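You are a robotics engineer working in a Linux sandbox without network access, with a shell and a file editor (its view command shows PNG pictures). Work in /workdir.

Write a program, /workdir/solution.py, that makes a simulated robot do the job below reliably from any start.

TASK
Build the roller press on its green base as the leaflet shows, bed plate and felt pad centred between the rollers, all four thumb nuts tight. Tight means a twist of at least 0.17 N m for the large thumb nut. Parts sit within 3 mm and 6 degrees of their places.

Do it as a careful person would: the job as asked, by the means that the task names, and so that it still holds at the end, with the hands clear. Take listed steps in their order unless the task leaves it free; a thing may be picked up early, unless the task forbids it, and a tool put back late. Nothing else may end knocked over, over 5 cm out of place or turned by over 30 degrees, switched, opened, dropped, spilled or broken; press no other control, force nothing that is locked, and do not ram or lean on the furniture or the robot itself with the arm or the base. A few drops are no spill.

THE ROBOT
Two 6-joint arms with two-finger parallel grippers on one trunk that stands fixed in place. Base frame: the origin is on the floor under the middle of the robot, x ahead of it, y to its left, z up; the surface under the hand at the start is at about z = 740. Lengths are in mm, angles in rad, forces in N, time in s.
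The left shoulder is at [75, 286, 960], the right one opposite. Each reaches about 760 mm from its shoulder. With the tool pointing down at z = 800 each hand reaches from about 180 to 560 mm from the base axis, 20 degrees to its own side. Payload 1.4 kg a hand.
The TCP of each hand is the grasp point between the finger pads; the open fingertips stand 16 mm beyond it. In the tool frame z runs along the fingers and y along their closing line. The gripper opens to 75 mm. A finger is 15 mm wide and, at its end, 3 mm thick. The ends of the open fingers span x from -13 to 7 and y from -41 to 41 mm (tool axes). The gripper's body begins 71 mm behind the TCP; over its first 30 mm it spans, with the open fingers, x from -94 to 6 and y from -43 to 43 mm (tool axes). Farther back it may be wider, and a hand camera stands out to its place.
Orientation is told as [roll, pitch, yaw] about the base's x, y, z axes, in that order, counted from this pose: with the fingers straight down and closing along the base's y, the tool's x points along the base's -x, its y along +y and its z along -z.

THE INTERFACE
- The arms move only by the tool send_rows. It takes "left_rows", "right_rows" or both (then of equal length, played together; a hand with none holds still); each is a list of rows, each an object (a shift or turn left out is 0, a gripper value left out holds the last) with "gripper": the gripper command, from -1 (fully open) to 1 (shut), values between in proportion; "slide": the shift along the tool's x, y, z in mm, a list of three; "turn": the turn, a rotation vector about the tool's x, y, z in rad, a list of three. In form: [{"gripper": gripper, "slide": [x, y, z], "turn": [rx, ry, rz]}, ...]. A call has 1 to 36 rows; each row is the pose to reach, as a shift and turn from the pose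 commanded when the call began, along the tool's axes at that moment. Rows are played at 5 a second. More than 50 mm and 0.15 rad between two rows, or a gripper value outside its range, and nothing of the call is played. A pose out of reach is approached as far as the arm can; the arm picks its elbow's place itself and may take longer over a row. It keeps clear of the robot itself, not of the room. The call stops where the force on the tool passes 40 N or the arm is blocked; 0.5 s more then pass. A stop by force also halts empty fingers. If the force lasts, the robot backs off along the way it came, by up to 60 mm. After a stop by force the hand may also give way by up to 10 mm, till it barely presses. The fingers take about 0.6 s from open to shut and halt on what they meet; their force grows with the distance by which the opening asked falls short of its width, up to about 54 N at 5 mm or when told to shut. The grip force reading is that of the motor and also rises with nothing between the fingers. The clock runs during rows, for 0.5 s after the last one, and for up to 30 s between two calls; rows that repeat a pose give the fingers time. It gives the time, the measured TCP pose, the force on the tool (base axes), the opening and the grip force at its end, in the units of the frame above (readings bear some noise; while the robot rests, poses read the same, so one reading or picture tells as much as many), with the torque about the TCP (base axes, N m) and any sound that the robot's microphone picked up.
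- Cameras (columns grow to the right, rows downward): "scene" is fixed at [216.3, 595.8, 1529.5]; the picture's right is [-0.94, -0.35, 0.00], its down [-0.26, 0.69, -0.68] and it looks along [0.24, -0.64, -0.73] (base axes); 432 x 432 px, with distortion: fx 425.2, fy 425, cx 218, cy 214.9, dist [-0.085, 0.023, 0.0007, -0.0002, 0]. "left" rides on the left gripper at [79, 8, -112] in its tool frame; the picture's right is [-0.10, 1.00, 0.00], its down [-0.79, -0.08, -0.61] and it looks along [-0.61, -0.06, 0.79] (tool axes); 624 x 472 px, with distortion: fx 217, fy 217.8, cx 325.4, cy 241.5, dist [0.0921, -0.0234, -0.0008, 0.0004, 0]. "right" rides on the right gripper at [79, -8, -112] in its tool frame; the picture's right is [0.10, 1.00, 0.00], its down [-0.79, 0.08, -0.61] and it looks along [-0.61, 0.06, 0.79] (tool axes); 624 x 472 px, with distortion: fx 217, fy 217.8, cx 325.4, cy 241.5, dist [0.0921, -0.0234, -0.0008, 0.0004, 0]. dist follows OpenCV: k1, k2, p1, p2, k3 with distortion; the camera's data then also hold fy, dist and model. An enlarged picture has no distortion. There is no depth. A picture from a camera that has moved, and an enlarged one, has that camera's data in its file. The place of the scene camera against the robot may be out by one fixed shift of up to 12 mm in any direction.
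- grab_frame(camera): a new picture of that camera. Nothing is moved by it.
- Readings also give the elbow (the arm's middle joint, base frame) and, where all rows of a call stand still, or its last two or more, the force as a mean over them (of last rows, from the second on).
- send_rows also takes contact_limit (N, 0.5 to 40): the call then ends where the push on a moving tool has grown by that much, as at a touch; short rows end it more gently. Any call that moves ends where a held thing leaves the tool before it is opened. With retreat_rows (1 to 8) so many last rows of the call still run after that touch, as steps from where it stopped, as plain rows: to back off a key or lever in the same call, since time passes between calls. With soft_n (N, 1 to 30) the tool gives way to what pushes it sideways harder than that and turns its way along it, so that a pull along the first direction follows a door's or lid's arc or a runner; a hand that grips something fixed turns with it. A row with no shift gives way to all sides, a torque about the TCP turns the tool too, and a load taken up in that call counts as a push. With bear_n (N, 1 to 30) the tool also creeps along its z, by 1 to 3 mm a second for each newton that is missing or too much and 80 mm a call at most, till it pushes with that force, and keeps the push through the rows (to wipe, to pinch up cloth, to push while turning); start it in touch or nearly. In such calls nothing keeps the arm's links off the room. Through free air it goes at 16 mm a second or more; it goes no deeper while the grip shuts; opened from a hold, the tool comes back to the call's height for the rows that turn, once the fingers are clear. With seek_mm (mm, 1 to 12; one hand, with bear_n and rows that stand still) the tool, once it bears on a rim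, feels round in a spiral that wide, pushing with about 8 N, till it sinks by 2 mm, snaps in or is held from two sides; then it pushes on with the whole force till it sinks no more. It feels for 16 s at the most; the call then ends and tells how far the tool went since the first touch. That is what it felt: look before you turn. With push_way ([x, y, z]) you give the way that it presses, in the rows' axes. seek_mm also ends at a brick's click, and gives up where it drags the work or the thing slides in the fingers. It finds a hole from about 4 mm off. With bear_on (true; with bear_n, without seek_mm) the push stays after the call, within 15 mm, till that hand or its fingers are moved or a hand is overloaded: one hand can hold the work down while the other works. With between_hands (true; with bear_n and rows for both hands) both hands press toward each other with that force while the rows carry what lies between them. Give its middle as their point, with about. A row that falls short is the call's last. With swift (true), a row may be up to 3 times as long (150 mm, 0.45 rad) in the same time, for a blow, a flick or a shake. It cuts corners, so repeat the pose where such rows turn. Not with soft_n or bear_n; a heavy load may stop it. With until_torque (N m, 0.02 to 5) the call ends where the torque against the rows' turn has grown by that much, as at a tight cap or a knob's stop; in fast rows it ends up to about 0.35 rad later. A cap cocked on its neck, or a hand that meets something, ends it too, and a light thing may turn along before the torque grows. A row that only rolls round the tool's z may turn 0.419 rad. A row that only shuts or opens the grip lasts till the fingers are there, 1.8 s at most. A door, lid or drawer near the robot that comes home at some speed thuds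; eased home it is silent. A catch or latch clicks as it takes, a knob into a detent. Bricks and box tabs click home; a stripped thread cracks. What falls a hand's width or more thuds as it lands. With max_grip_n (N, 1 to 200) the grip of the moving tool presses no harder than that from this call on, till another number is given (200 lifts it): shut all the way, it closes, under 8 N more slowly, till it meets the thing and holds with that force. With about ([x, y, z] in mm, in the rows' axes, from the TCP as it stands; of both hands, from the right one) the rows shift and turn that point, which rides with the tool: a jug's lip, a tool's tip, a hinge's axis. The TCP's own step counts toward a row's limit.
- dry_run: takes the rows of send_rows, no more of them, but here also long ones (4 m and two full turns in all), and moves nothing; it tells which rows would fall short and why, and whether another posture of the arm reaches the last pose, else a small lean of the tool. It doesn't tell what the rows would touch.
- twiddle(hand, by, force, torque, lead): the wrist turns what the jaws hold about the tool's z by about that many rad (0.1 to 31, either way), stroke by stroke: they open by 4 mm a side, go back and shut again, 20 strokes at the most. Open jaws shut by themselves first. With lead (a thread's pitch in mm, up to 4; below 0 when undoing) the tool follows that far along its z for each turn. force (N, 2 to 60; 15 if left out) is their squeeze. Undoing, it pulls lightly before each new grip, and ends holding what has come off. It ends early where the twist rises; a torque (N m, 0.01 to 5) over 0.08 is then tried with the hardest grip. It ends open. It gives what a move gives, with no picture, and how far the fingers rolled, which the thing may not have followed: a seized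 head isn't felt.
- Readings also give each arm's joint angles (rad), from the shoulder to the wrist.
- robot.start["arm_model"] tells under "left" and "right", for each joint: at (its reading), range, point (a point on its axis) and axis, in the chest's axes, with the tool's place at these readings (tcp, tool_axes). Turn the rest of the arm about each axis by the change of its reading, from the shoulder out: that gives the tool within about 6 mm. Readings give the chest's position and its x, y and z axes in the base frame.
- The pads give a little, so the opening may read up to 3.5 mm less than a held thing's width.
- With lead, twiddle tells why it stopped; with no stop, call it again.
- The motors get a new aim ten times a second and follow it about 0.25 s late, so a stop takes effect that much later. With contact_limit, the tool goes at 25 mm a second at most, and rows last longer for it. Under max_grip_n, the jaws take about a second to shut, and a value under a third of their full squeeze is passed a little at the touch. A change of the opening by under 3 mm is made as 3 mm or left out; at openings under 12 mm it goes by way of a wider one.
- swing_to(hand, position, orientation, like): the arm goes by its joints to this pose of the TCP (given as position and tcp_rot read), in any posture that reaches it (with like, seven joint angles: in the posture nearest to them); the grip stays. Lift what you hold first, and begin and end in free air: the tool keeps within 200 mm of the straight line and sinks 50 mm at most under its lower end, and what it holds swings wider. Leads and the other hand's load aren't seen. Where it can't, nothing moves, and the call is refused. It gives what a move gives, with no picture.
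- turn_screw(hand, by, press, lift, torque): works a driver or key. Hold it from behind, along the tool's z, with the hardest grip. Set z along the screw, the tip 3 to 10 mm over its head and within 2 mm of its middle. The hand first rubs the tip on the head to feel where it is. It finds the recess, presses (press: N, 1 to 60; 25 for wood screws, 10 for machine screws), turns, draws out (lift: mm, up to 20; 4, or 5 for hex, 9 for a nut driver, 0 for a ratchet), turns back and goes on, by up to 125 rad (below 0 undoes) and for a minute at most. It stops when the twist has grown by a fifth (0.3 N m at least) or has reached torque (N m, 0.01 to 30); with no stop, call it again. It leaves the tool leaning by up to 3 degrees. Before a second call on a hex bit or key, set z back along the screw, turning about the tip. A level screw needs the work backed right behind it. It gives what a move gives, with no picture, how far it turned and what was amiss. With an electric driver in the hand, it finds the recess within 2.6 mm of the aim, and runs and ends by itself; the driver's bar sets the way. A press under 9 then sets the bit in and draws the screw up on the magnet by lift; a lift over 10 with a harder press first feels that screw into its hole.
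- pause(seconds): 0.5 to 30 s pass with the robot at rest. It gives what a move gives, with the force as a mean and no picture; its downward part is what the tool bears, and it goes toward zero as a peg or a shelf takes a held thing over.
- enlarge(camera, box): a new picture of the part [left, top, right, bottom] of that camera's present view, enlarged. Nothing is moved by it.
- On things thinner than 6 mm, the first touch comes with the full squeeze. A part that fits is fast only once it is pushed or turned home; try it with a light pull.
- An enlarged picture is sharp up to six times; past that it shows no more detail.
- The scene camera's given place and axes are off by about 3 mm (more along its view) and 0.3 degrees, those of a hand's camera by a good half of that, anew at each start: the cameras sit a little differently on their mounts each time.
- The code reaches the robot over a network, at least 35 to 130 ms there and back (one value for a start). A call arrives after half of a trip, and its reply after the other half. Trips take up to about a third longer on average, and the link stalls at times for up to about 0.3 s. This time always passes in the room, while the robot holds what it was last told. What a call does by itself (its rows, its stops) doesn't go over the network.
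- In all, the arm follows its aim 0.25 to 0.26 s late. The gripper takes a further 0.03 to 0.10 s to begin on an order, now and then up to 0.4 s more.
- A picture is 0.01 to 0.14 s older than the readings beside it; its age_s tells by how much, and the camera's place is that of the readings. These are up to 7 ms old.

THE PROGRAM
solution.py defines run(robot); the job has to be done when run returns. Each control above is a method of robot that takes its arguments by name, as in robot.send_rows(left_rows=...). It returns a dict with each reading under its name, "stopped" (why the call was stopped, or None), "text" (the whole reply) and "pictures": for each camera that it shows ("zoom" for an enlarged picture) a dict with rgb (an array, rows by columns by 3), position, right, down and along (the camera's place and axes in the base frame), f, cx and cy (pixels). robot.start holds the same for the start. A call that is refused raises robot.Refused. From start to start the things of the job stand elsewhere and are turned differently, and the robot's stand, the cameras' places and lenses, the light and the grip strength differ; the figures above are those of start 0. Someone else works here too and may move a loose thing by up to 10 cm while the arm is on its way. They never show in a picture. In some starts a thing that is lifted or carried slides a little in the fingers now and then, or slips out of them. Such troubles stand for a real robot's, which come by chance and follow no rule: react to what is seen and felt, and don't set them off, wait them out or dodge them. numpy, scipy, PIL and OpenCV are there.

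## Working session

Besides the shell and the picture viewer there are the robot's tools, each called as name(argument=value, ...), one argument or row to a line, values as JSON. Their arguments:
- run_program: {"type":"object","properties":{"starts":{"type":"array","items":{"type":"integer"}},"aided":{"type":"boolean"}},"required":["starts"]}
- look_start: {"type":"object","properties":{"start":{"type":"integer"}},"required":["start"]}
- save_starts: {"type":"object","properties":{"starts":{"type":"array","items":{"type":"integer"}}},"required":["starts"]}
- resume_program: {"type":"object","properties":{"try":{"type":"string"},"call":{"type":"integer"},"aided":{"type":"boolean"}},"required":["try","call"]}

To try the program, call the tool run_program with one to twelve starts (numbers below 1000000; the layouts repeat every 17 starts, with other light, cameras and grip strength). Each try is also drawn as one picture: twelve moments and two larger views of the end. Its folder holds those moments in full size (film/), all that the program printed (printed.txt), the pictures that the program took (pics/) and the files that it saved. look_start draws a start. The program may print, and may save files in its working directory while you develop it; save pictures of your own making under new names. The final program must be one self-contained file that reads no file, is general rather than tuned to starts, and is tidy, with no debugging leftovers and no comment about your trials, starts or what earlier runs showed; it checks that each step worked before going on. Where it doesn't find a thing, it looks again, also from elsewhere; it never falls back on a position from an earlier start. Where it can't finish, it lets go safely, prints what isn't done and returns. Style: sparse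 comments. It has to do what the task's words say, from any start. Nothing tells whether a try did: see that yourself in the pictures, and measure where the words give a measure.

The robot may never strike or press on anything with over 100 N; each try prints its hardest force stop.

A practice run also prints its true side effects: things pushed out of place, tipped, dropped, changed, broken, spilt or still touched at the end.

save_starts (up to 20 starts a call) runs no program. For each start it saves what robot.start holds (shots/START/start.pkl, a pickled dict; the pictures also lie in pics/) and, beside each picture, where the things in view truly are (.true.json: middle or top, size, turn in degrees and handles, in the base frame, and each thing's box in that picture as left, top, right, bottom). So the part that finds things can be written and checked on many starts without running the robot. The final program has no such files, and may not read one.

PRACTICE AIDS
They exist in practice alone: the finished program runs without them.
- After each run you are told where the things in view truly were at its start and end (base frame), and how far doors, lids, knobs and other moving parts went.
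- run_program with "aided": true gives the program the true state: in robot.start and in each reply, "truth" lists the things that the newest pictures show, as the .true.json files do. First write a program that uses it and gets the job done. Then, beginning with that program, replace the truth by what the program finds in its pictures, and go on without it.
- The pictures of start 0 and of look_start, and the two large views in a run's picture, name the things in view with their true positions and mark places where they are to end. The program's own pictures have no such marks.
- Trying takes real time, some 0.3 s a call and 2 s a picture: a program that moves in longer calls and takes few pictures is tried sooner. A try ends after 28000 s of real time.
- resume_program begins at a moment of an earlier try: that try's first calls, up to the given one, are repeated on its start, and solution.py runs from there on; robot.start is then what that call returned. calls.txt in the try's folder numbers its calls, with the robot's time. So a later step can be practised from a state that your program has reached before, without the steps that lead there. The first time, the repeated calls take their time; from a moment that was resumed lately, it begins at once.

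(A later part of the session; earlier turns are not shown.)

run_program(
  starts=[1020,1024,1028,1029,1035,1032,1034,1033,1023,1025,1022,1031],
  aided=false,
)

```text
start 1020: the program ran to its end; ended at 2280 s after 1189 calls; force stops 0; side effects: none; picture: runs/053_start1020/film.png
truly, at the start (base frame, mm): green press base middle [555.0, -10.0, 808.0], turned -90.0 degrees; black saddle middle [328.0, 44.0, 747.0], turned 87.0 degrees; brass saddle middle [395.0, 280.0, 759.0], turned -90.0 degrees; red bar middle [395.0, -190.0, 754.0], turned -90.0 degrees; black saddle middle [334.0, 269.0, 762.0], turned 20.0 degrees; brass saddle middle [426.0, 285.0, 759.0], turned -90.0 degrees; red bar middle [465.0, -168.0, 754.0], turned 89.0 degrees; drive roller middle [570.0, 176.0, 773.0], turned -90.0 degrees; press bed plate middle [620.0, -275.0, 761.0], turned -90.0 degrees; hard felt pad middle [528.0, -250.0, 759.0], turned -90.0 degrees; plain steel roller middle [570.0, 269.0, 773.0], turned -90.0 degrees; white spacer middle [499.0, -386.0, 761.0], turned 40.0 degrees; white spacer middle [441.0, -418.0, 752.0], turned -40.0 degrees; white spacer middle [467.0, -379.0, 761.0], turned 165.0 degrees; white spacer middle [681.0, -317.0, 752.0], turned -172.0 degrees; large thumb nut middle [404.0, 88.0, 756.0], turned 170.0 degrees
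truly, at the end (base frame, mm): green press base middle [428.0, 48.0, 808.0], turned -90.0 degrees; black saddle middle [385.0, 48.0, 779.0], turned 90.0 degrees; brass saddle middle [470.0, 48.0, 829.0], turned 90.0 degrees; red bar middle [470.0, 48.0, 844.0], turned -91.0 degrees; black saddle middle [470.0, 47.0, 779.0], turned 89.0 degrees; brass saddle middle [385.0, 48.0, 829.0], turned -90.0 degrees; red bar middle [386.0, 47.0, 844.0], turned 90.0 degrees; drive roller middle [427.0, 47.0, 789.0], turned -91.0 degrees; press bed plate middle [427.0, 47.0, 808.0], turned -90.0 degrees; hard felt pad middle [428.0, 49.0, 814.0], turned -89.0 degrees; plain steel roller middle [426.0, 48.0, 831.0], turned -90.0 degrees; white spacer middle [385.0, 22.0, 807.0], turned -53.0 degrees; white spacer middle [470.0, 22.0, 807.0], turned -25.0 degrees; white spacer middle [470.0, 73.0, 807.0], turned 152.0 degrees; white spacer middle [386.0, 74.0, 807.0], turned -153.0 degrees; large thumb nut middle [470.0, 22.0, 856.0], turned -104.0 degrees
Trying again: the black saddle lay awkwardly.
Trying again: the red bar slipped out of the fingers.
The press is built. Twist at the nuts: 0.51 0.48 0.54 0.55 N m.

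start 1024: the program ran to its end; ended at 2086 s after 1088 calls; force stops 0; side effects: none; picture: runs/053_start1024/film.png
truly, at the start (base frame, mm): green press base middle [466.0, 87.0, 808.0], turned -74.0 degrees; black saddle middle [241.0, 302.0, 763.0], turned 1.0 degrees; brass saddle middle [283.0, 443.0, 759.0], turned 119.0 degrees; red bar middle [293.0, -117.0, 754.0], turned -52.0 degrees; black saddle middle [347.0, 270.0, 765.0], turned -90.0 degrees; brass saddle middle [281.0, 371.0, 759.0], turned 149.0 degrees; red bar middle [347.0, -90.0, 754.0], turned -90.0 degrees; drive roller middle [470.0, 276.0, 773.0], turned -90.0 degrees; press bed plate middle [520.0, -175.0, 761.0], turned -90.0 degrees; hard felt pad middle [428.0, -150.0, 759.0], turned -90.0 degrees; plain steel roller middle [470.0, 369.0, 773.0], turned -90.0 degrees; white spacer middle [307.0, -307.0, 761.0], turned -87.0 degrees; white spacer middle [599.0, -169.0, 752.0], turned 45.0 degrees; white spacer middle [273.0, -270.0, 761.0], turned -66.0 degrees; white spacer middle [339.0, -291.0, 761.0], turned 43.0 degrees; large thumb nut middle [305.0, 177.0, 756.0], turned -90.0 degrees
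truly, at the end (base frame, mm): green press base middle [407.0, 59.0, 808.0], turned -74.0 degrees; black saddle middle [367.0, 47.0, 779.0], turned -73.0 degrees; brass saddle middle [448.0, 71.0, 829.0], turned 106.0 degrees; red bar middle [448.0, 71.0, 844.0], turned -74.0 degrees; black saddle middle [448.0, 71.0, 779.0], turned -73.0 degrees; brass saddle middle [367.0, 47.0, 829.0], turned 106.0 degrees; red bar middle [368.0, 47.0, 844.0], turned -74.0 degrees; drive roller middle [407.0, 58.0, 789.0], turned -73.0 degrees; press bed plate middle [408.0, 60.0, 808.0], turned -74.0 degrees; hard felt pad middle [408.0, 59.0, 814.0], turned -74.0 degrees; plain steel roller middle [406.0, 58.0, 831.0], turned -74.0 degrees; white spacer middle [455.0, 45.0, 807.0], turned 168.0 degrees; white spacer middle [360.0, 72.0, 807.0], turned 81.0 degrees; white spacer middle [374.0, 22.0, 807.0], turned -10.0 degrees; white spacer middle [441.0, 96.0, 807.0], turned 11.0 degrees; large thumb nut middle [374.0, 22.0, 856.0], turned -149.0 degrees
Trying again: the black saddle slipped out of the fingers.
Trying again: the fingers missed the white spacer.
The press is built. Twist at the nuts: 0.53 0.50 0.55 0.50 N m.

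start 1028: the program ran to its end; ended at 2360 s after 1255 calls; force stops 0; side effects: none; picture: runs/053_start1028/film.png
truly, at the start (base frame, mm): green press base middle [455.0, 40.0, 808.0], turned -90.0 degrees; black saddle middle [230.0, 185.0, 761.0], turned 46.0 degrees; brass saddle middle [269.0, 322.0, 759.0], turned 58.0 degrees; red bar middle [295.0, -140.0, 754.0], turned -90.0 degrees; black saddle middle [434.0, 428.0, 765.0], turned 68.0 degrees; brass saddle middle [347.0, 330.0, 759.0], turned -90.0 degrees; red bar middle [585.0, -124.0, 745.0], turned 90.0 degrees; drive roller middle [470.0, 226.0, 773.0], turned -90.0 degrees; press bed plate middle [520.0, -225.0, 761.0], turned -90.0 degrees; hard felt pad middle [428.0, -200.0, 759.0], turned -90.0 degrees; plain steel roller middle [470.0, 319.0, 773.0], turned -90.0 degrees; white spacer middle [431.0, -328.0, 761.0], turned -172.0 degrees; white spacer middle [397.0, -341.0, 761.0], turned -10.0 degrees; white spacer middle [376.0, -258.0, 761.0], turned -87.0 degrees; white spacer middle [345.0, -239.0, 761.0], turned -45.0 degrees; large thumb nut middle [305.0, 127.0, 756.0], turned -90.0 degrees
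truly, at the end (base frame, mm): green press base middle [408.0, 55.0, 808.0], turned -90.0 degrees; black saddle middle [451.0, 56.0, 779.0], turned 90.0 degrees; brass saddle middle [366.0, 55.0, 829.0], turned -91.0 degrees; red bar middle [450.0, 55.0, 844.0], turned -90.0 degrees; black saddle middle [366.0, 56.0, 779.0], turned -90.0 degrees; brass saddle middle [451.0, 55.0, 829.0], turned -90.0 degrees; red bar middle [367.0, 55.0, 844.0], turned -91.0 degrees; drive roller middle [409.0, 55.0, 789.0], turned -90.0 degrees; press bed plate middle [408.0, 56.0, 808.0], turned -91.0 degrees; hard felt pad middle [410.0, 57.0, 814.0], turned -89.0 degrees; plain steel roller middle [409.0, 55.0, 831.0], turned -90.0 degrees; white spacer middle [366.0, 29.0, 807.0], turned 16.0 degrees; white spacer middle [367.0, 82.0, 807.0], turned -169.0 degrees; white spacer middle [451.0, 29.0, 807.0], turned -64.0 degrees; white spacer middle [451.0, 82.0, 807.0], turned -91.0 degrees; large thumb nut middle [366.0, 81.0, 856.0], turned 88.0 degrees
Trying again: the drive roller slipped out of the fingers.
Trying again: the fingers missed the red bar.
Trying again: the red bar lay awkwardly.
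The press is built. Twist at the nuts: 0.51 0.58 0.55 0.55 N m.

start 1029: the program ran to its end; ended at 2354 s after 1169 calls; force stops 0; side effects: none; picture: runs/053_start1029/film.png
truly, at the start (base frame, mm): green press base middle [455.0, 140.0, 808.0], turned -90.0 degrees; black saddle middle [213.0, 340.0, 747.0], turned 119.0 degrees; brass saddle middle [266.0, 461.0, 759.0], turned -89.0 degrees; red bar middle [568.0, 59.0, 754.0], turned -157.0 degrees; black saddle middle [218.0, 246.0, 747.0], turned -60.0 degrees; brass saddle middle [347.0, 430.0, 759.0], turned -90.0 degrees; red bar middle [348.0, -16.0, 754.0], turned 0.0 degrees; drive roller middle [470.0, 326.0, 773.0], turned -90.0 degrees; press bed plate middle [520.0, -125.0, 761.0], turned -90.0 degrees; hard felt pad middle [428.0, -100.0, 759.0], turned -90.0 degrees; plain steel roller middle [470.0, 419.0, 773.0], turned -90.0 degrees; white spacer middle [446.0, -245.0, 761.0], turned 133.0 degrees; white spacer middle [315.0, -163.0, 761.0], turned -36.0 degrees; white spacer middle [358.0, -193.0, 761.0], turned -32.0 degrees; white spacer middle [402.0, -191.0, 761.0], turned -150.0 degrees; large thumb nut middle [305.0, 227.0, 756.0], turned -90.0 degrees
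truly, at the end (base frame, mm): green press base middle [398.0, 127.0, 808.0], turned -90.0 degrees; black saddle middle [440.0, 127.0, 779.0], turned 90.0 degrees; brass saddle middle [357.0, 127.0, 829.0], turned 90.0 degrees; red bar middle [356.0, 127.0, 844.0], turned 89.0 degrees; black saddle middle [356.0, 127.0, 779.0], turned -90.0 degrees; brass saddle middle [441.0, 127.0, 829.0], turned -91.0 degrees; red bar middle [440.0, 128.0, 844.0], turned -91.0 degrees; drive roller middle [398.0, 127.0, 789.0], turned -90.0 degrees; press bed plate middle [397.0, 127.0, 808.0], turned -90.0 degrees; hard felt pad middle [399.0, 128.0, 814.0], turned -90.0 degrees; plain steel roller middle [397.0, 127.0, 831.0], turned -90.0 degrees; white spacer middle [357.0, 102.0, 807.0], turned 48.0 degrees; white spacer middle [441.0, 101.0, 807.0], turned -162.0 degrees; white spacer middle [441.0, 153.0, 807.0], turned -144.0 degrees; white spacer middle [357.0, 153.0, 807.0], turned -110.0 degrees; large thumb nut middle [440.0, 101.0, 856.0], turned -90.0 degrees
Trying again: the black saddle lay awkwardly.
Trying again: the fingers missed the black saddle.
Trying again: the fingers missed the black saddle.
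Trying again: the fingers missed the black saddle.
Trying again: the black saddle lay awkwardly.
Trying again: the red bar is not where it was.
The press is built. Twist at the nuts: 0.49 0.58 0.62 0.62 N m.

start 1035: the program ran to its end; ended at 2093 s after 1039 calls; force stops 0; side effects: none; picture: runs/053_start1035/film.png
truly, at the start (base frame, mm): green press base middle [508.0, 107.0, 808.0], turned 99.0 degrees; black saddle middle [287.0, 313.0, 763.0], turned 175.0 degrees; brass saddle middle [317.0, 415.0, 759.0], turned 20.0 degrees; red bar middle [350.0, -151.0, 754.0], turned 119.0 degrees; black saddle middle [262.0, 211.0, 747.0], turned -108.0 degrees; brass saddle middle [378.0, 374.0, 759.0], turned 176.0 degrees; red bar middle [630.0, 55.0, 751.0], turned 74.0 degrees; drive roller middle [520.0, 276.0, 773.0], turned -90.0 degrees; press bed plate middle [570.0, -175.0, 761.0], turned -90.0 degrees; hard felt pad middle [478.0, -150.0, 759.0], turned -90.0 degrees; plain steel roller middle [520.0, 369.0, 773.0], turned -90.0 degrees; white spacer middle [386.0, -303.0, 761.0], turned -144.0 degrees; white spacer middle [494.0, -233.0, 761.0], turned 9.0 degrees; white spacer middle [516.0, -298.0, 761.0], turned 105.0 degrees; white spacer middle [458.0, -259.0, 761.0], turned 14.0 degrees; large thumb nut middle [355.0, 177.0, 756.0], turned -90.0 degrees
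truly, at the end (base frame, mm): green press base middle [457.0, 118.0, 808.0], turned 97.0 degrees; black saddle middle [498.0, 123.0, 779.0], turned -83.0 degrees; brass saddle middle [499.0, 123.0, 829.0], turned 97.0 degrees; red bar middle [499.0, 123.0, 844.0], turned 97.0 degrees; black saddle middle [415.0, 113.0, 779.0], turned -83.0 degrees; brass saddle middle [415.0, 113.0, 829.0], turned 97.0 degrees; red bar middle [416.0, 112.0, 844.0], turned 97.0 degrees; drive roller middle [455.0, 117.0, 789.0], turned -83.0 degrees; press bed plate middle [456.0, 118.0, 808.0], turned -83.0 degrees; hard felt pad middle [456.0, 117.0, 814.0], turned -82.0 degrees; plain steel roller middle [456.0, 118.0, 831.0], turned -83.0 degrees; white spacer middle [501.0, 97.0, 807.0], turned 149.0 degrees; white spacer middle [412.0, 139.0, 807.0], turned 34.0 degrees; white spacer middle [495.0, 149.0, 807.0], turned 54.0 degrees; white spacer middle [418.0, 86.0, 807.0], turned -84.0 degrees; large thumb nut middle [502.0, 97.0, 856.0], turned 92.0 degrees
Trying again: the red bar lay awkwardly.
The press is built. Twist at the nuts: 0.51 0.49 0.52 0.50 N m.

start 1032: the program ran to its end; ended at 2314 s after 1180 calls; force stops 0; side effects: none; picture: runs/053_start1032/film.png
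truly, at the start (base frame, mm): green press base middle [555.0, 90.0, 808.0], turned -90.0 degrees; black saddle middle [332.0, 172.0, 761.0], turned -56.0 degrees; brass saddle middle [369.0, 416.0, 759.0], turned -161.0 degrees; red bar middle [395.0, -90.0, 754.0], turned -90.0 degrees; black saddle middle [322.0, 289.0, 747.0], turned -107.0 degrees; brass saddle middle [447.0, 380.0, 759.0], turned -90.0 degrees; red bar middle [665.0, 67.0, 754.0], turned 165.0 degrees; drive roller middle [570.0, 276.0, 773.0], turned -90.0 degrees; press bed plate middle [620.0, -175.0, 761.0], turned -90.0 degrees; hard felt pad middle [528.0, -150.0, 759.0], turned -90.0 degrees; plain steel roller middle [570.0, 369.0, 773.0], turned -90.0 degrees; white spacer middle [570.0, -265.0, 761.0], turned 22.0 degrees; white spacer middle [464.0, -199.0, 761.0], turned -30.0 degrees; white spacer middle [408.0, -283.0, 761.0], turned 148.0 degrees; white spacer middle [526.0, -243.0, 761.0], turned -127.0 degrees; large thumb nut middle [405.0, 177.0, 756.0], turned -90.0 degrees
truly, at the end (base frame, mm): green press base middle [444.0, 114.0, 808.0], turned -91.0 degrees; black saddle middle [486.0, 114.0, 779.0], turned 89.0 degrees; brass saddle middle [487.0, 114.0, 829.0], turned -91.0 degrees; red bar middle [486.0, 113.0, 844.0], turned -92.0 degrees; black saddle middle [402.0, 115.0, 779.0], turned -91.0 degrees; brass saddle middle [402.0, 115.0, 829.0], turned 88.0 degrees; red bar middle [402.0, 115.0, 844.0], turned 88.0 degrees; drive roller middle [445.0, 114.0, 789.0], turned -91.0 degrees; press bed plate middle [443.0, 113.0, 808.0], turned -91.0 degrees; hard felt pad middle [444.0, 114.0, 814.0], turned -93.0 degrees; plain steel roller middle [444.0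, 115.0, 831.0], turned -91.0 degrees; white spacer middle [403.0, 141.0, 807.0], turned -19.0 degrees; white spacer middle [486.0, 87.0, 807.0], turned 20.0 degrees; white spacer middle [487.0, 140.0, 807.0], turned 51.0 degrees; white spacer middle [402.0, 89.0, 807.0], turned 142.0 degrees; large thumb nut middle [486.0, 88.0, 856.0], turned -30.0 degrees
Trying again: the red bar is not where it was.
The press is built. Twist at the nuts: 0.52 0.52 0.49 0.53 N m.

start 1034: the program ran to its end; ended at 2264 s after 1142 calls; force stops 0; side effects: none; picture: runs/053_start1034/film.png
truly, at the start (base frame, mm): green press base middle [555.0, 140.0, 808.0], turned -90.0 degrees; black saddle middle [342.0, 219.0, 764.0], turned 164.0 degrees; brass saddle middle [341.0, 454.0, 756.0], turned 109.0 degrees; red bar middle [698.0, -46.0, 745.0], turned -93.0 degrees; black saddle middle [339.0, 385.0, 763.0], turned -14.0 degrees; brass saddle middle [435.0, 467.0, 759.0], turned -99.0 degrees; red bar middle [389.0, -57.0, 754.0], turned 27.0 degrees; drive roller middle [570.0, 326.0, 773.0], turned -90.0 degrees; press bed plate middle [620.0, -125.0, 761.0], turned -90.0 degrees; hard felt pad middle [528.0, -100.0, 759.0], turned -90.0 degrees; plain steel roller middle [570.0, 419.0, 773.0], turned -90.0 degrees; white spacer middle [373.0, -256.0, 761.0], turned -174.0 degrees; white spacer middle [425.0, -183.0, 761.0], turned -152.0 degrees; white spacer middle [524.0, -185.0, 761.0], turned 163.0 degrees; white spacer middle [681.0, -136.0, 752.0], turned 161.0 degrees; large thumb nut middle [425.0, 240.0, 756.0], turned 59.0 degrees
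truly, at the end (base frame, mm): green press base middle [418.0, 84.0, 808.0], turned -89.0 degrees; black saddle middle [376.0, 83.0, 779.0], turned 91.0 degrees; brass saddle middle [376.0, 84.0, 829.0], turned 90.0 degrees; red bar middle [377.0, 83.0, 844.0], turned -90.0 degrees; black saddle middle [461.0, 85.0, 779.0], turned 91.0 degrees; brass saddle middle [460.0, 84.0, 829.0], turned -90.0 degrees; red bar middle [460.0, 84.0, 844.0], turned -90.0 degrees; drive roller middle [418.0, 84.0, 789.0], turned -89.0 degrees; press bed plate middle [419.0, 82.0, 808.0], turned -90.0 degrees; hard felt pad middle [419.0, 83.0, 814.0], turned -90.0 degrees; plain steel roller middle [418.0, 84.0, 831.0], turned -89.0 degrees; white spacer middle [461.0, 58.0, 807.0], turned -7.0 degrees; white spacer middle [460.0, 111.0, 807.0], turned -89.0 degrees; white spacer middle [376.0, 58.0, 807.0], turned 66.0 degrees; large thumb nut middle [376.0, 109.0, 856.0], turned 172.0 degrees; large thumb nut middle [461.0, 58.0, 856.0], turned -46.0 degrees
Trying again: the brass saddle is not where it was.
Trying again: the red bar lay awkwardly.
Trying again: the red bar lay awkwardly.
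Trying again: the large thumb nut is not where it was.
The press is built. Twist at the nuts: 0.49 0.51 0.56 0.55 N m.

start 1033: the program ran to its end; ended at 2484 s after 1198 calls; force stops 0; side effects: none; picture: runs/053_start1033/film.png
truly, at the start (base frame, mm): green press base middle [492.0, 133.0, 808.0], turned 111.0 degrees; black saddle middle [270.0, 325.0, 747.0], turned 82.0 degrees; brass saddle middle [305.0, 478.0, 759.0], turned 115.0 degrees; red bar middle [351.0, -3.0, 754.0], turned 142.0 degrees; black saddle middle [397.0, 320.0, 765.0], turned -90.0 degrees; brass saddle middle [413.0, 489.0, 759.0], turned 176.0 degrees; red bar middle [647.0, -38.0, 745.0], turned -96.0 degrees; drive roller middle [520.0, 326.0, 773.0], turned -90.0 degrees; press bed plate middle [570.0, -125.0, 761.0], turned -90.0 degrees; hard felt pad middle [478.0, -100.0, 759.0], turned -90.0 degrees; plain steel roller middle [520.0, 419.0, 773.0], turned -90.0 degrees; white spacer middle [322.0, -121.0, 761.0], turned 165.0 degrees; white spacer middle [388.0, -271.0, 752.0], turned 32.0 degrees; white spacer middle [637.0, -171.0, 752.0], turned 109.0 degrees; white spacer middle [449.0, -251.0, 761.0], turned 9.0 degrees; large thumb nut middle [355.0, 227.0, 756.0], turned -90.0 degrees
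truly, at the end (base frame, mm): green press base middle [447.0, 119.0, 808.0], turned 111.0 degrees; black saddle middle [407.0, 105.0, 779.0], turned -70.0 degrees; brass saddle middle [486.0, 134.0, 829.0], turned 109.0 degrees; red bar middle [486.0, 134.0, 844.0], turned 110.0 degrees; black saddle middle [486.0, 134.0, 779.0], turned -69.0 degrees; brass saddle middle [408.0, 105.0, 829.0], turned 110.0 degrees; red bar middle [407.0, 105.0, 844.0], turned 110.0 degrees; drive roller middle [445.0, 119.0, 789.0], turned -70.0 degrees; press bed plate middle [447.0, 120.0, 808.0], turned -69.0 degrees; hard felt pad middle [447.0, 118.0, 814.0], turned -70.0 degrees; plain steel roller middle [446.0, 118.0, 831.0], turned -70.0 degrees; white spacer middle [495.0, 109.0, 807.0], turned -73.0 degrees; white spacer middle [416.0, 81.0, 807.0], turned -156.0 degrees; white spacer middle [398.0, 130.0, 807.0], turned 112.0 degrees; white spacer middle [477.0, 158.0, 807.0], turned 96.0 degrees; large thumb nut middle [398.0, 129.0, 856.0], turned 29.0 degrees
Trying again: the black saddle does not go to its seat.
Trying again: the black saddle is not where it was.
Trying again: the white spacer is not where it was.
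Trying again: the plain steel roller slipped out of the fingers.
Trying again: the plain steel roller slipped out of the fingers.
Trying again: the red bar lay awkwardly.
The press is built. Twist at the nuts: 0.62 0.53 0.51 0.57 N m.

start 1023: the program ran to its end; ended at 2069 s after 1055 calls; force stops 0; side effects: none; picture: runs/053_start1023/film.png
truly, at the start (base frame, mm): green press base middle [516.0, 145.0, 808.0], turned -89.0 degrees; black saddle middle [306.0, 77.0, 765.0], turned -70.0 degrees; brass saddle middle [348.0, 462.0, 759.0], turned -93.0 degrees; red bar middle [340.0, -66.0, 754.0], turned 106.0 degrees; black saddle middle [280.0, 420.0, 756.0], turned -92.0 degrees; brass saddle middle [398.0, 499.0, 759.0], turned 127.0 degrees; red bar middle [397.0, -40.0, 754.0], turned -90.0 degrees; drive roller middle [520.0, 326.0, 773.0], turned -90.0 degrees; press bed plate middle [570.0, -125.0, 761.0], turned -90.0 degrees; hard felt pad middle [478.0, -100.0, 759.0], turned -90.0 degrees; plain steel roller middle [520.0, 419.0, 773.0], turned -90.0 degrees; white spacer middle [472.0, -219.0, 761.0], turned -111.0 degrees; white spacer middle [510.0, -246.0, 761.0], turned -161.0 degrees; white spacer middle [334.0, -153.0, 761.0], turned 126.0 degrees; white spacer middle [412.0, -211.0, 761.0], turned -146.0 degrees; large thumb nut middle [355.0, 227.0, 756.0], turned -90.0 degrees
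truly, at the end (base frame, mm): green press base middle [451.0, 133.0, 808.0], turned -89.0 degrees; black saddle middle [408.0, 133.0, 779.0], turned -89.0 degrees; brass saddle middle [493.0, 134.0, 829.0], turned -89.0 degrees; red bar middle [493.0, 133.0, 844.0], turned -90.0 degrees; black saddle middle [493.0, 134.0, 779.0], turned -90.0 degrees; brass saddle middle [409.0, 133.0, 829.0], turned 90.0 degrees; red bar middle [409.0, 132.0, 844.0], turned -90.0 degrees; drive roller middle [450.0, 133.0, 789.0], turned -89.0 degrees; press bed plate middle [450.0, 132.0, 808.0], turned -89.0 degrees; hard felt pad middle [450.0, 133.0, 814.0], turned -90.0 degrees; plain steel roller middle [452.0, 134.0, 831.0], turned -89.0 degrees; white spacer middle [409.0, 107.0, 807.0], turned -70.0 degrees; white spacer middle [409.0, 159.0, 807.0], turned -69.0 degrees; white spacer middle [494.0, 107.0, 807.0], turned 156.0 degrees; white spacer middle [493.0, 159.0, 807.0], turned -106.0 degrees; large thumb nut middle [492.0, 160.0, 856.0], turned 99.0 degrees
The press is built. Twist at the nuts: 0.52 0.59 0.49 0.49 N m.

start 1025: the program ran to its end; ended at 2002 s after 1014 calls; force stops 0; side effects: none; picture: runs/053_start1025/film.png
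truly, at the start (base frame, mm): green press base middle [455.0, 90.0, 808.0], turned -90.0 degrees; black saddle middle [267.0, 169.0, 765.0], turned -98.0 degrees; brass saddle middle [245.0, 371.0, 758.0], turned 170.0 degrees; red bar middle [282.0, -145.0, 754.0], turned -19.0 degrees; black saddle middle [305.0, 268.0, 765.0], turned 167.0 degrees; brass saddle middle [347.0, 380.0, 759.0], turned -90.0 degrees; red bar middle [348.0, -25.0, 754.0], turned 106.0 degrees; drive roller middle [470.0, 276.0, 773.0], turned -90.0 degrees; press bed plate middle [520.0, -175.0, 761.0], turned -90.0 degrees; hard felt pad middle [428.0, -150.0, 759.0], turned -90.0 degrees; plain steel roller middle [470.0, 369.0, 773.0], turned -90.0 degrees; white spacer middle [335.0, -265.0, 761.0], turned -77.0 degrees; white spacer middle [404.0, -328.0, 747.0], turned -180.0 degrees; white spacer middle [586.0, -203.0, 752.0], turned -167.0 degrees; white spacer middle [281.0, -183.0, 761.0], turned -89.0 degrees; large thumb nut middle [305.0, 177.0, 756.0], turned -90.0 degrees
truly, at the end (base frame, mm): green press base middle [430.0, 90.0, 808.0], turned -90.0 degrees; black saddle middle [472.0, 90.0, 779.0], turned 90.0 degrees; brass saddle middle [472.0, 90.0, 829.0], turned -90.0 degrees; red bar middle [388.0, 90.0, 844.0], turned 89.0 degrees; black saddle middle [387.0, 90.0, 779.0], turned 90.0 degrees; brass saddle middle [387.0, 90.0, 829.0], turned -90.0 degrees; red bar middle [471.0, 90.0, 844.0], turned 90.0 degrees; drive roller middle [429.0, 90.0, 789.0], turned -90.0 degrees; press bed plate middle [429.0, 90.0, 808.0], turned -90.0 degrees; hard felt pad middle [429.0, 90.0, 814.0], turned -90.0 degrees; plain steel roller middle [430.0, 90.0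, 831.0], turned -89.0 degrees; white spacer middle [472.0, 116.0, 807.0], turned -4.0 degrees; white spacer middle [388.0, 117.0, 807.0], turned 7.0 degrees; white spacer middle [387.0, 64.0, 807.0], turned 101.0 degrees; white spacer middle [472.0, 64.0, 807.0], turned -57.0 degrees; large thumb nut middle [472.0, 64.0, 856.0], turned 12.0 degrees
Trying again: the fingers missed the white spacer.
The press is built. Twist at the nuts: 0.49 0.52 0.52 0.48 N m.

start 1022: the program ran to its end; ended at 3510 s after 1591 calls; force stops 2, the hardest at 40 N; side effects: none; picture: runs/053_start1022/film.png
truly, at the start (base frame, mm): green press base middle [555.0, 40.0, 808.0], turned -90.0 degrees; black saddle middle [406.0, 216.0, 765.0], turned -177.0 degrees; brass saddle middle [357.0, 375.0, 759.0], turned 33.0 degrees; red bar middle [395.0, -140.0, 754.0], turned -90.0 degrees; black saddle middle [365.0, 115.0, 765.0], turned -86.0 degrees; brass saddle middle [457.0, 393.0, 759.0], turned -9.0 degrees; red bar middle [461.0, -164.0, 754.0], turned -60.0 degrees; drive roller middle [570.0, 226.0, 773.0], turned -90.0 degrees; press bed plate middle [620.0, -225.0, 761.0], turned -90.0 degrees; hard felt pad middle [528.0, -200.0, 759.0], turned -90.0 degrees; plain steel roller middle [570.0, 319.0, 773.0], turned -90.0 degrees; white spacer middle [427.0, -241.0, 761.0], turned -157.0 degrees; white spacer middle [460.0, -244.0, 761.0], turned -101.0 degrees; white spacer middle [693.0, -292.0, 752.0], turned 36.0 degrees; white spacer middle [518.0, -290.0, 761.0], turned -45.0 degrees; large thumb nut middle [405.0, 127.0, 756.0], turned -90.0 degrees
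truly, at the end (base frame, mm): green press base middle [424.0, 64.0, 808.0], turned -90.0 degrees; black saddle middle [466.0, 63.0, 779.0], turned 89.0 degrees; brass saddle middle [353.0, 376.0, 759.0], turned 33.0 degrees; red bar middle [389.0, -140.0, 754.0], turned -90.0 degrees; black saddle middle [532.0, 75.0, 765.0], turned -96.0 degrees; brass saddle middle [453.0, 393.0, 759.0], turned -10.0 degrees; red bar middle [455.0, -164.0, 754.0], turned -60.0 degrees; drive roller middle [565.0, 226.0, 773.0], turned -90.0 degrees; press bed plate middle [614.0, -225.0, 761.0], turned -90.0 degrees; hard felt pad middle [520.0, -200.0, 759.0], turned -90.0 degrees; plain steel roller middle [565.0, 320.0, 773.0], turned -90.0 degrees; white spacer middle [422.0, -241.0, 761.0], turned -157.0 degrees; white spacer middle [455.0, -244.0, 761.0], turned -101.0 degrees; white spacer middle [693.0, -292.0, 752.0], turned 36.0 degrees; white spacer middle [513.0, -290.0, 761.0], turned -46.0 degrees; large thumb nut middle [379.0, 285.0, 756.0], turned -141.0 degrees
Trying again: the black saddle slipped out of the fingers.
Trying again: the black saddle does not go to its seat.
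Trying again: the black saddle does not go to its seat.
Trying again: the black saddle does not go to its seat.
Trying again: the black saddle does not go to its seat.
Trying again: the black saddle does not go to its seat.
Trying again: the black saddle does not go to its seat.
Trying again: the black saddle does not go to its seat.
Trying again: the black saddle does not go to its seat.
Stopped: the black saddle does not go to its seat. Not mounted: black saddle, black saddle, drive roller, press bed plate, hard felt pad, white spacer, white spacer, white spacer, white spacer, brass saddle, brass saddle, plain steel roller, red bar, red bar, large thumb nut, large thumb nut, large thumb nut, large thumb nut. Nuts not tight: 4.

start 1031: the program ran to its end; ended at 2604 s after 1336 calls; force stops 0; side effects: none; picture: runs/053_start1031/film.png
truly, at the start (base frame, mm): green press base middle [455.0, 90.0, 808.0], turned -90.0 degrees; black saddle middle [237.0, 242.0, 763.0], turned -174.0 degrees; brass saddle middle [264.0, 389.0, 759.0], turned 89.0 degrees; red bar middle [303.0, -135.0, 754.0], turned 166.0 degrees; black saddle middle [218.0, 136.0, 747.0], turned -119.0 degrees; brass saddle middle [317.0, 391.0, 759.0], turned 75.0 degrees; red bar middle [411.0, -50.0, 754.0], turned -176.0 degrees; drive roller middle [470.0, 276.0, 773.0], turned -90.0 degrees; press bed plate middle [520.0, -175.0, 761.0], turned -90.0 degrees; hard felt pad middle [428.0, -150.0, 759.0], turned -90.0 degrees; plain steel roller middle [470.0, 369.0, 773.0], turned -90.0 degrees; white spacer middle [278.0, -260.0, 761.0], turned 79.0 degrees; white spacer middle [271.0, -228.0, 761.0], turned -99.0 degrees; white spacer middle [404.0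, -245.0, 761.0], turned 18.0 degrees; white spacer middle [450.0, -255.0, 761.0], turned -98.0 degrees; large thumb nut middle [305.0, 177.0, 756.0], turned -90.0 degrees
truly, at the end (base frame, mm): green press base middle [398.0, 91.0, 808.0], turned -90.0 degrees; black saddle middle [440.0, 91.0, 779.0], turned -90.0 degrees; brass saddle middle [440.0, 91.0, 829.0], turned 90.0 degrees; red bar middle [356.0, 90.0, 844.0], turned 90.0 degrees; black saddle middle [356.0, 91.0, 779.0], turned -90.0 degrees; brass saddle middle [356.0, 91.0, 829.0], turned -91.0 degrees; red bar middle [440.0, 91.0, 844.0], turned 89.0 degrees; drive roller middle [399.0, 91.0, 789.0], turned -90.0 degrees; press bed plate middle [398.0, 91.0, 808.0], turned -89.0 degrees; hard felt pad middle [400.0, 91.0, 814.0], turned -89.0 degrees; plain steel roller middle [396.0, 91.0, 831.0], turned -90.0 degrees; white spacer middle [440.0, 116.0, 807.0], turned 153.0 degrees; white spacer middle [440.0, 65.0, 807.0], turned 69.0 degrees; white spacer middle [357.0, 117.0, 807.0], turned -76.0 degrees; white spacer middle [356.0, 65.0, 807.0], turned -4.0 degrees; large thumb nut middle [356.0, 65.0, 856.0], turned -95.0 degrees
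Trying again: the red bar slipped out of the fingers.
Trying again: the fingers missed the red bar.
Trying again: the fingers missed the red bar.
Trying again: the fingers missed the red bar.
Trying again: no free way for the right arm.
The press is built. Twist at the nuts: 0.52 0.52 0.62 0.52 N m.
```

```bash
cd /workdir && md5sum solution.py final.py tmp/final_B.py && ls runs | tail -15 && ls runs/053_start1022 && wc -l src/*.py
```

```text
43070660f54b1cd09e09fc2f12f3569d  solution.py
43070660f54b1cd09e09fc2f12f3569d  final.py
43070660f54b1cd09e09fc2f12f3569d  tmp/final_B.py
050_start114
051_start114
052_start114
053_start1020
053_start1022
053_start1023
053_start1024
053_start1025
053_start1028
053_start1029
053_start1031
053_start1032
053_start1033
053_start1034
053_start1035
calls.txt
film
film.png
pics
printed.txt
solution.py
   219 src/a_geometry.py
    55 src/b_kinematics.py
   213 src/c_vision.py
   280 src/d_models.py
   353 src/e_arm.py
   358 src/f_planner.py
   216 src/g_finding.py
   709 src/h_builder.py
  2403 total
```

```bash
cd /workdir && cat runs/053_start1022/printed.txt | head -80; wc -l runs/053_start1022/calls.txt; ls runs/053_start1022/pics | wc -l
```

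```text
Trying again: the black saddle slipped out of the fingers.
Trying again: the black saddle does not go to its seat.
Trying again: the black saddle does not go to its seat.
Trying again: the black saddle does not go to its seat.
Trying again: the black saddle does not go to its seat.
Trying again: the black saddle does not go to its seat.
Trying again: the black saddle does not go to its seat.
Trying again: the black saddle does not go to its seat.
Trying again: the black saddle does not go to its seat.
Stopped: the black saddle does not go to its seat. Not mounted: black saddle, black saddle, drive roller, press bed plate, hard felt pad, white spacer, white spacer, white spacer, white spacer, brass saddle, brass saddle, plain steel roller, red bar, red bar, large thumb nut, large thumb nut, large thumb nut, large thumb nut. Nuts not tight: 4.
1591 runs/053_start1022/calls.txt
908
```

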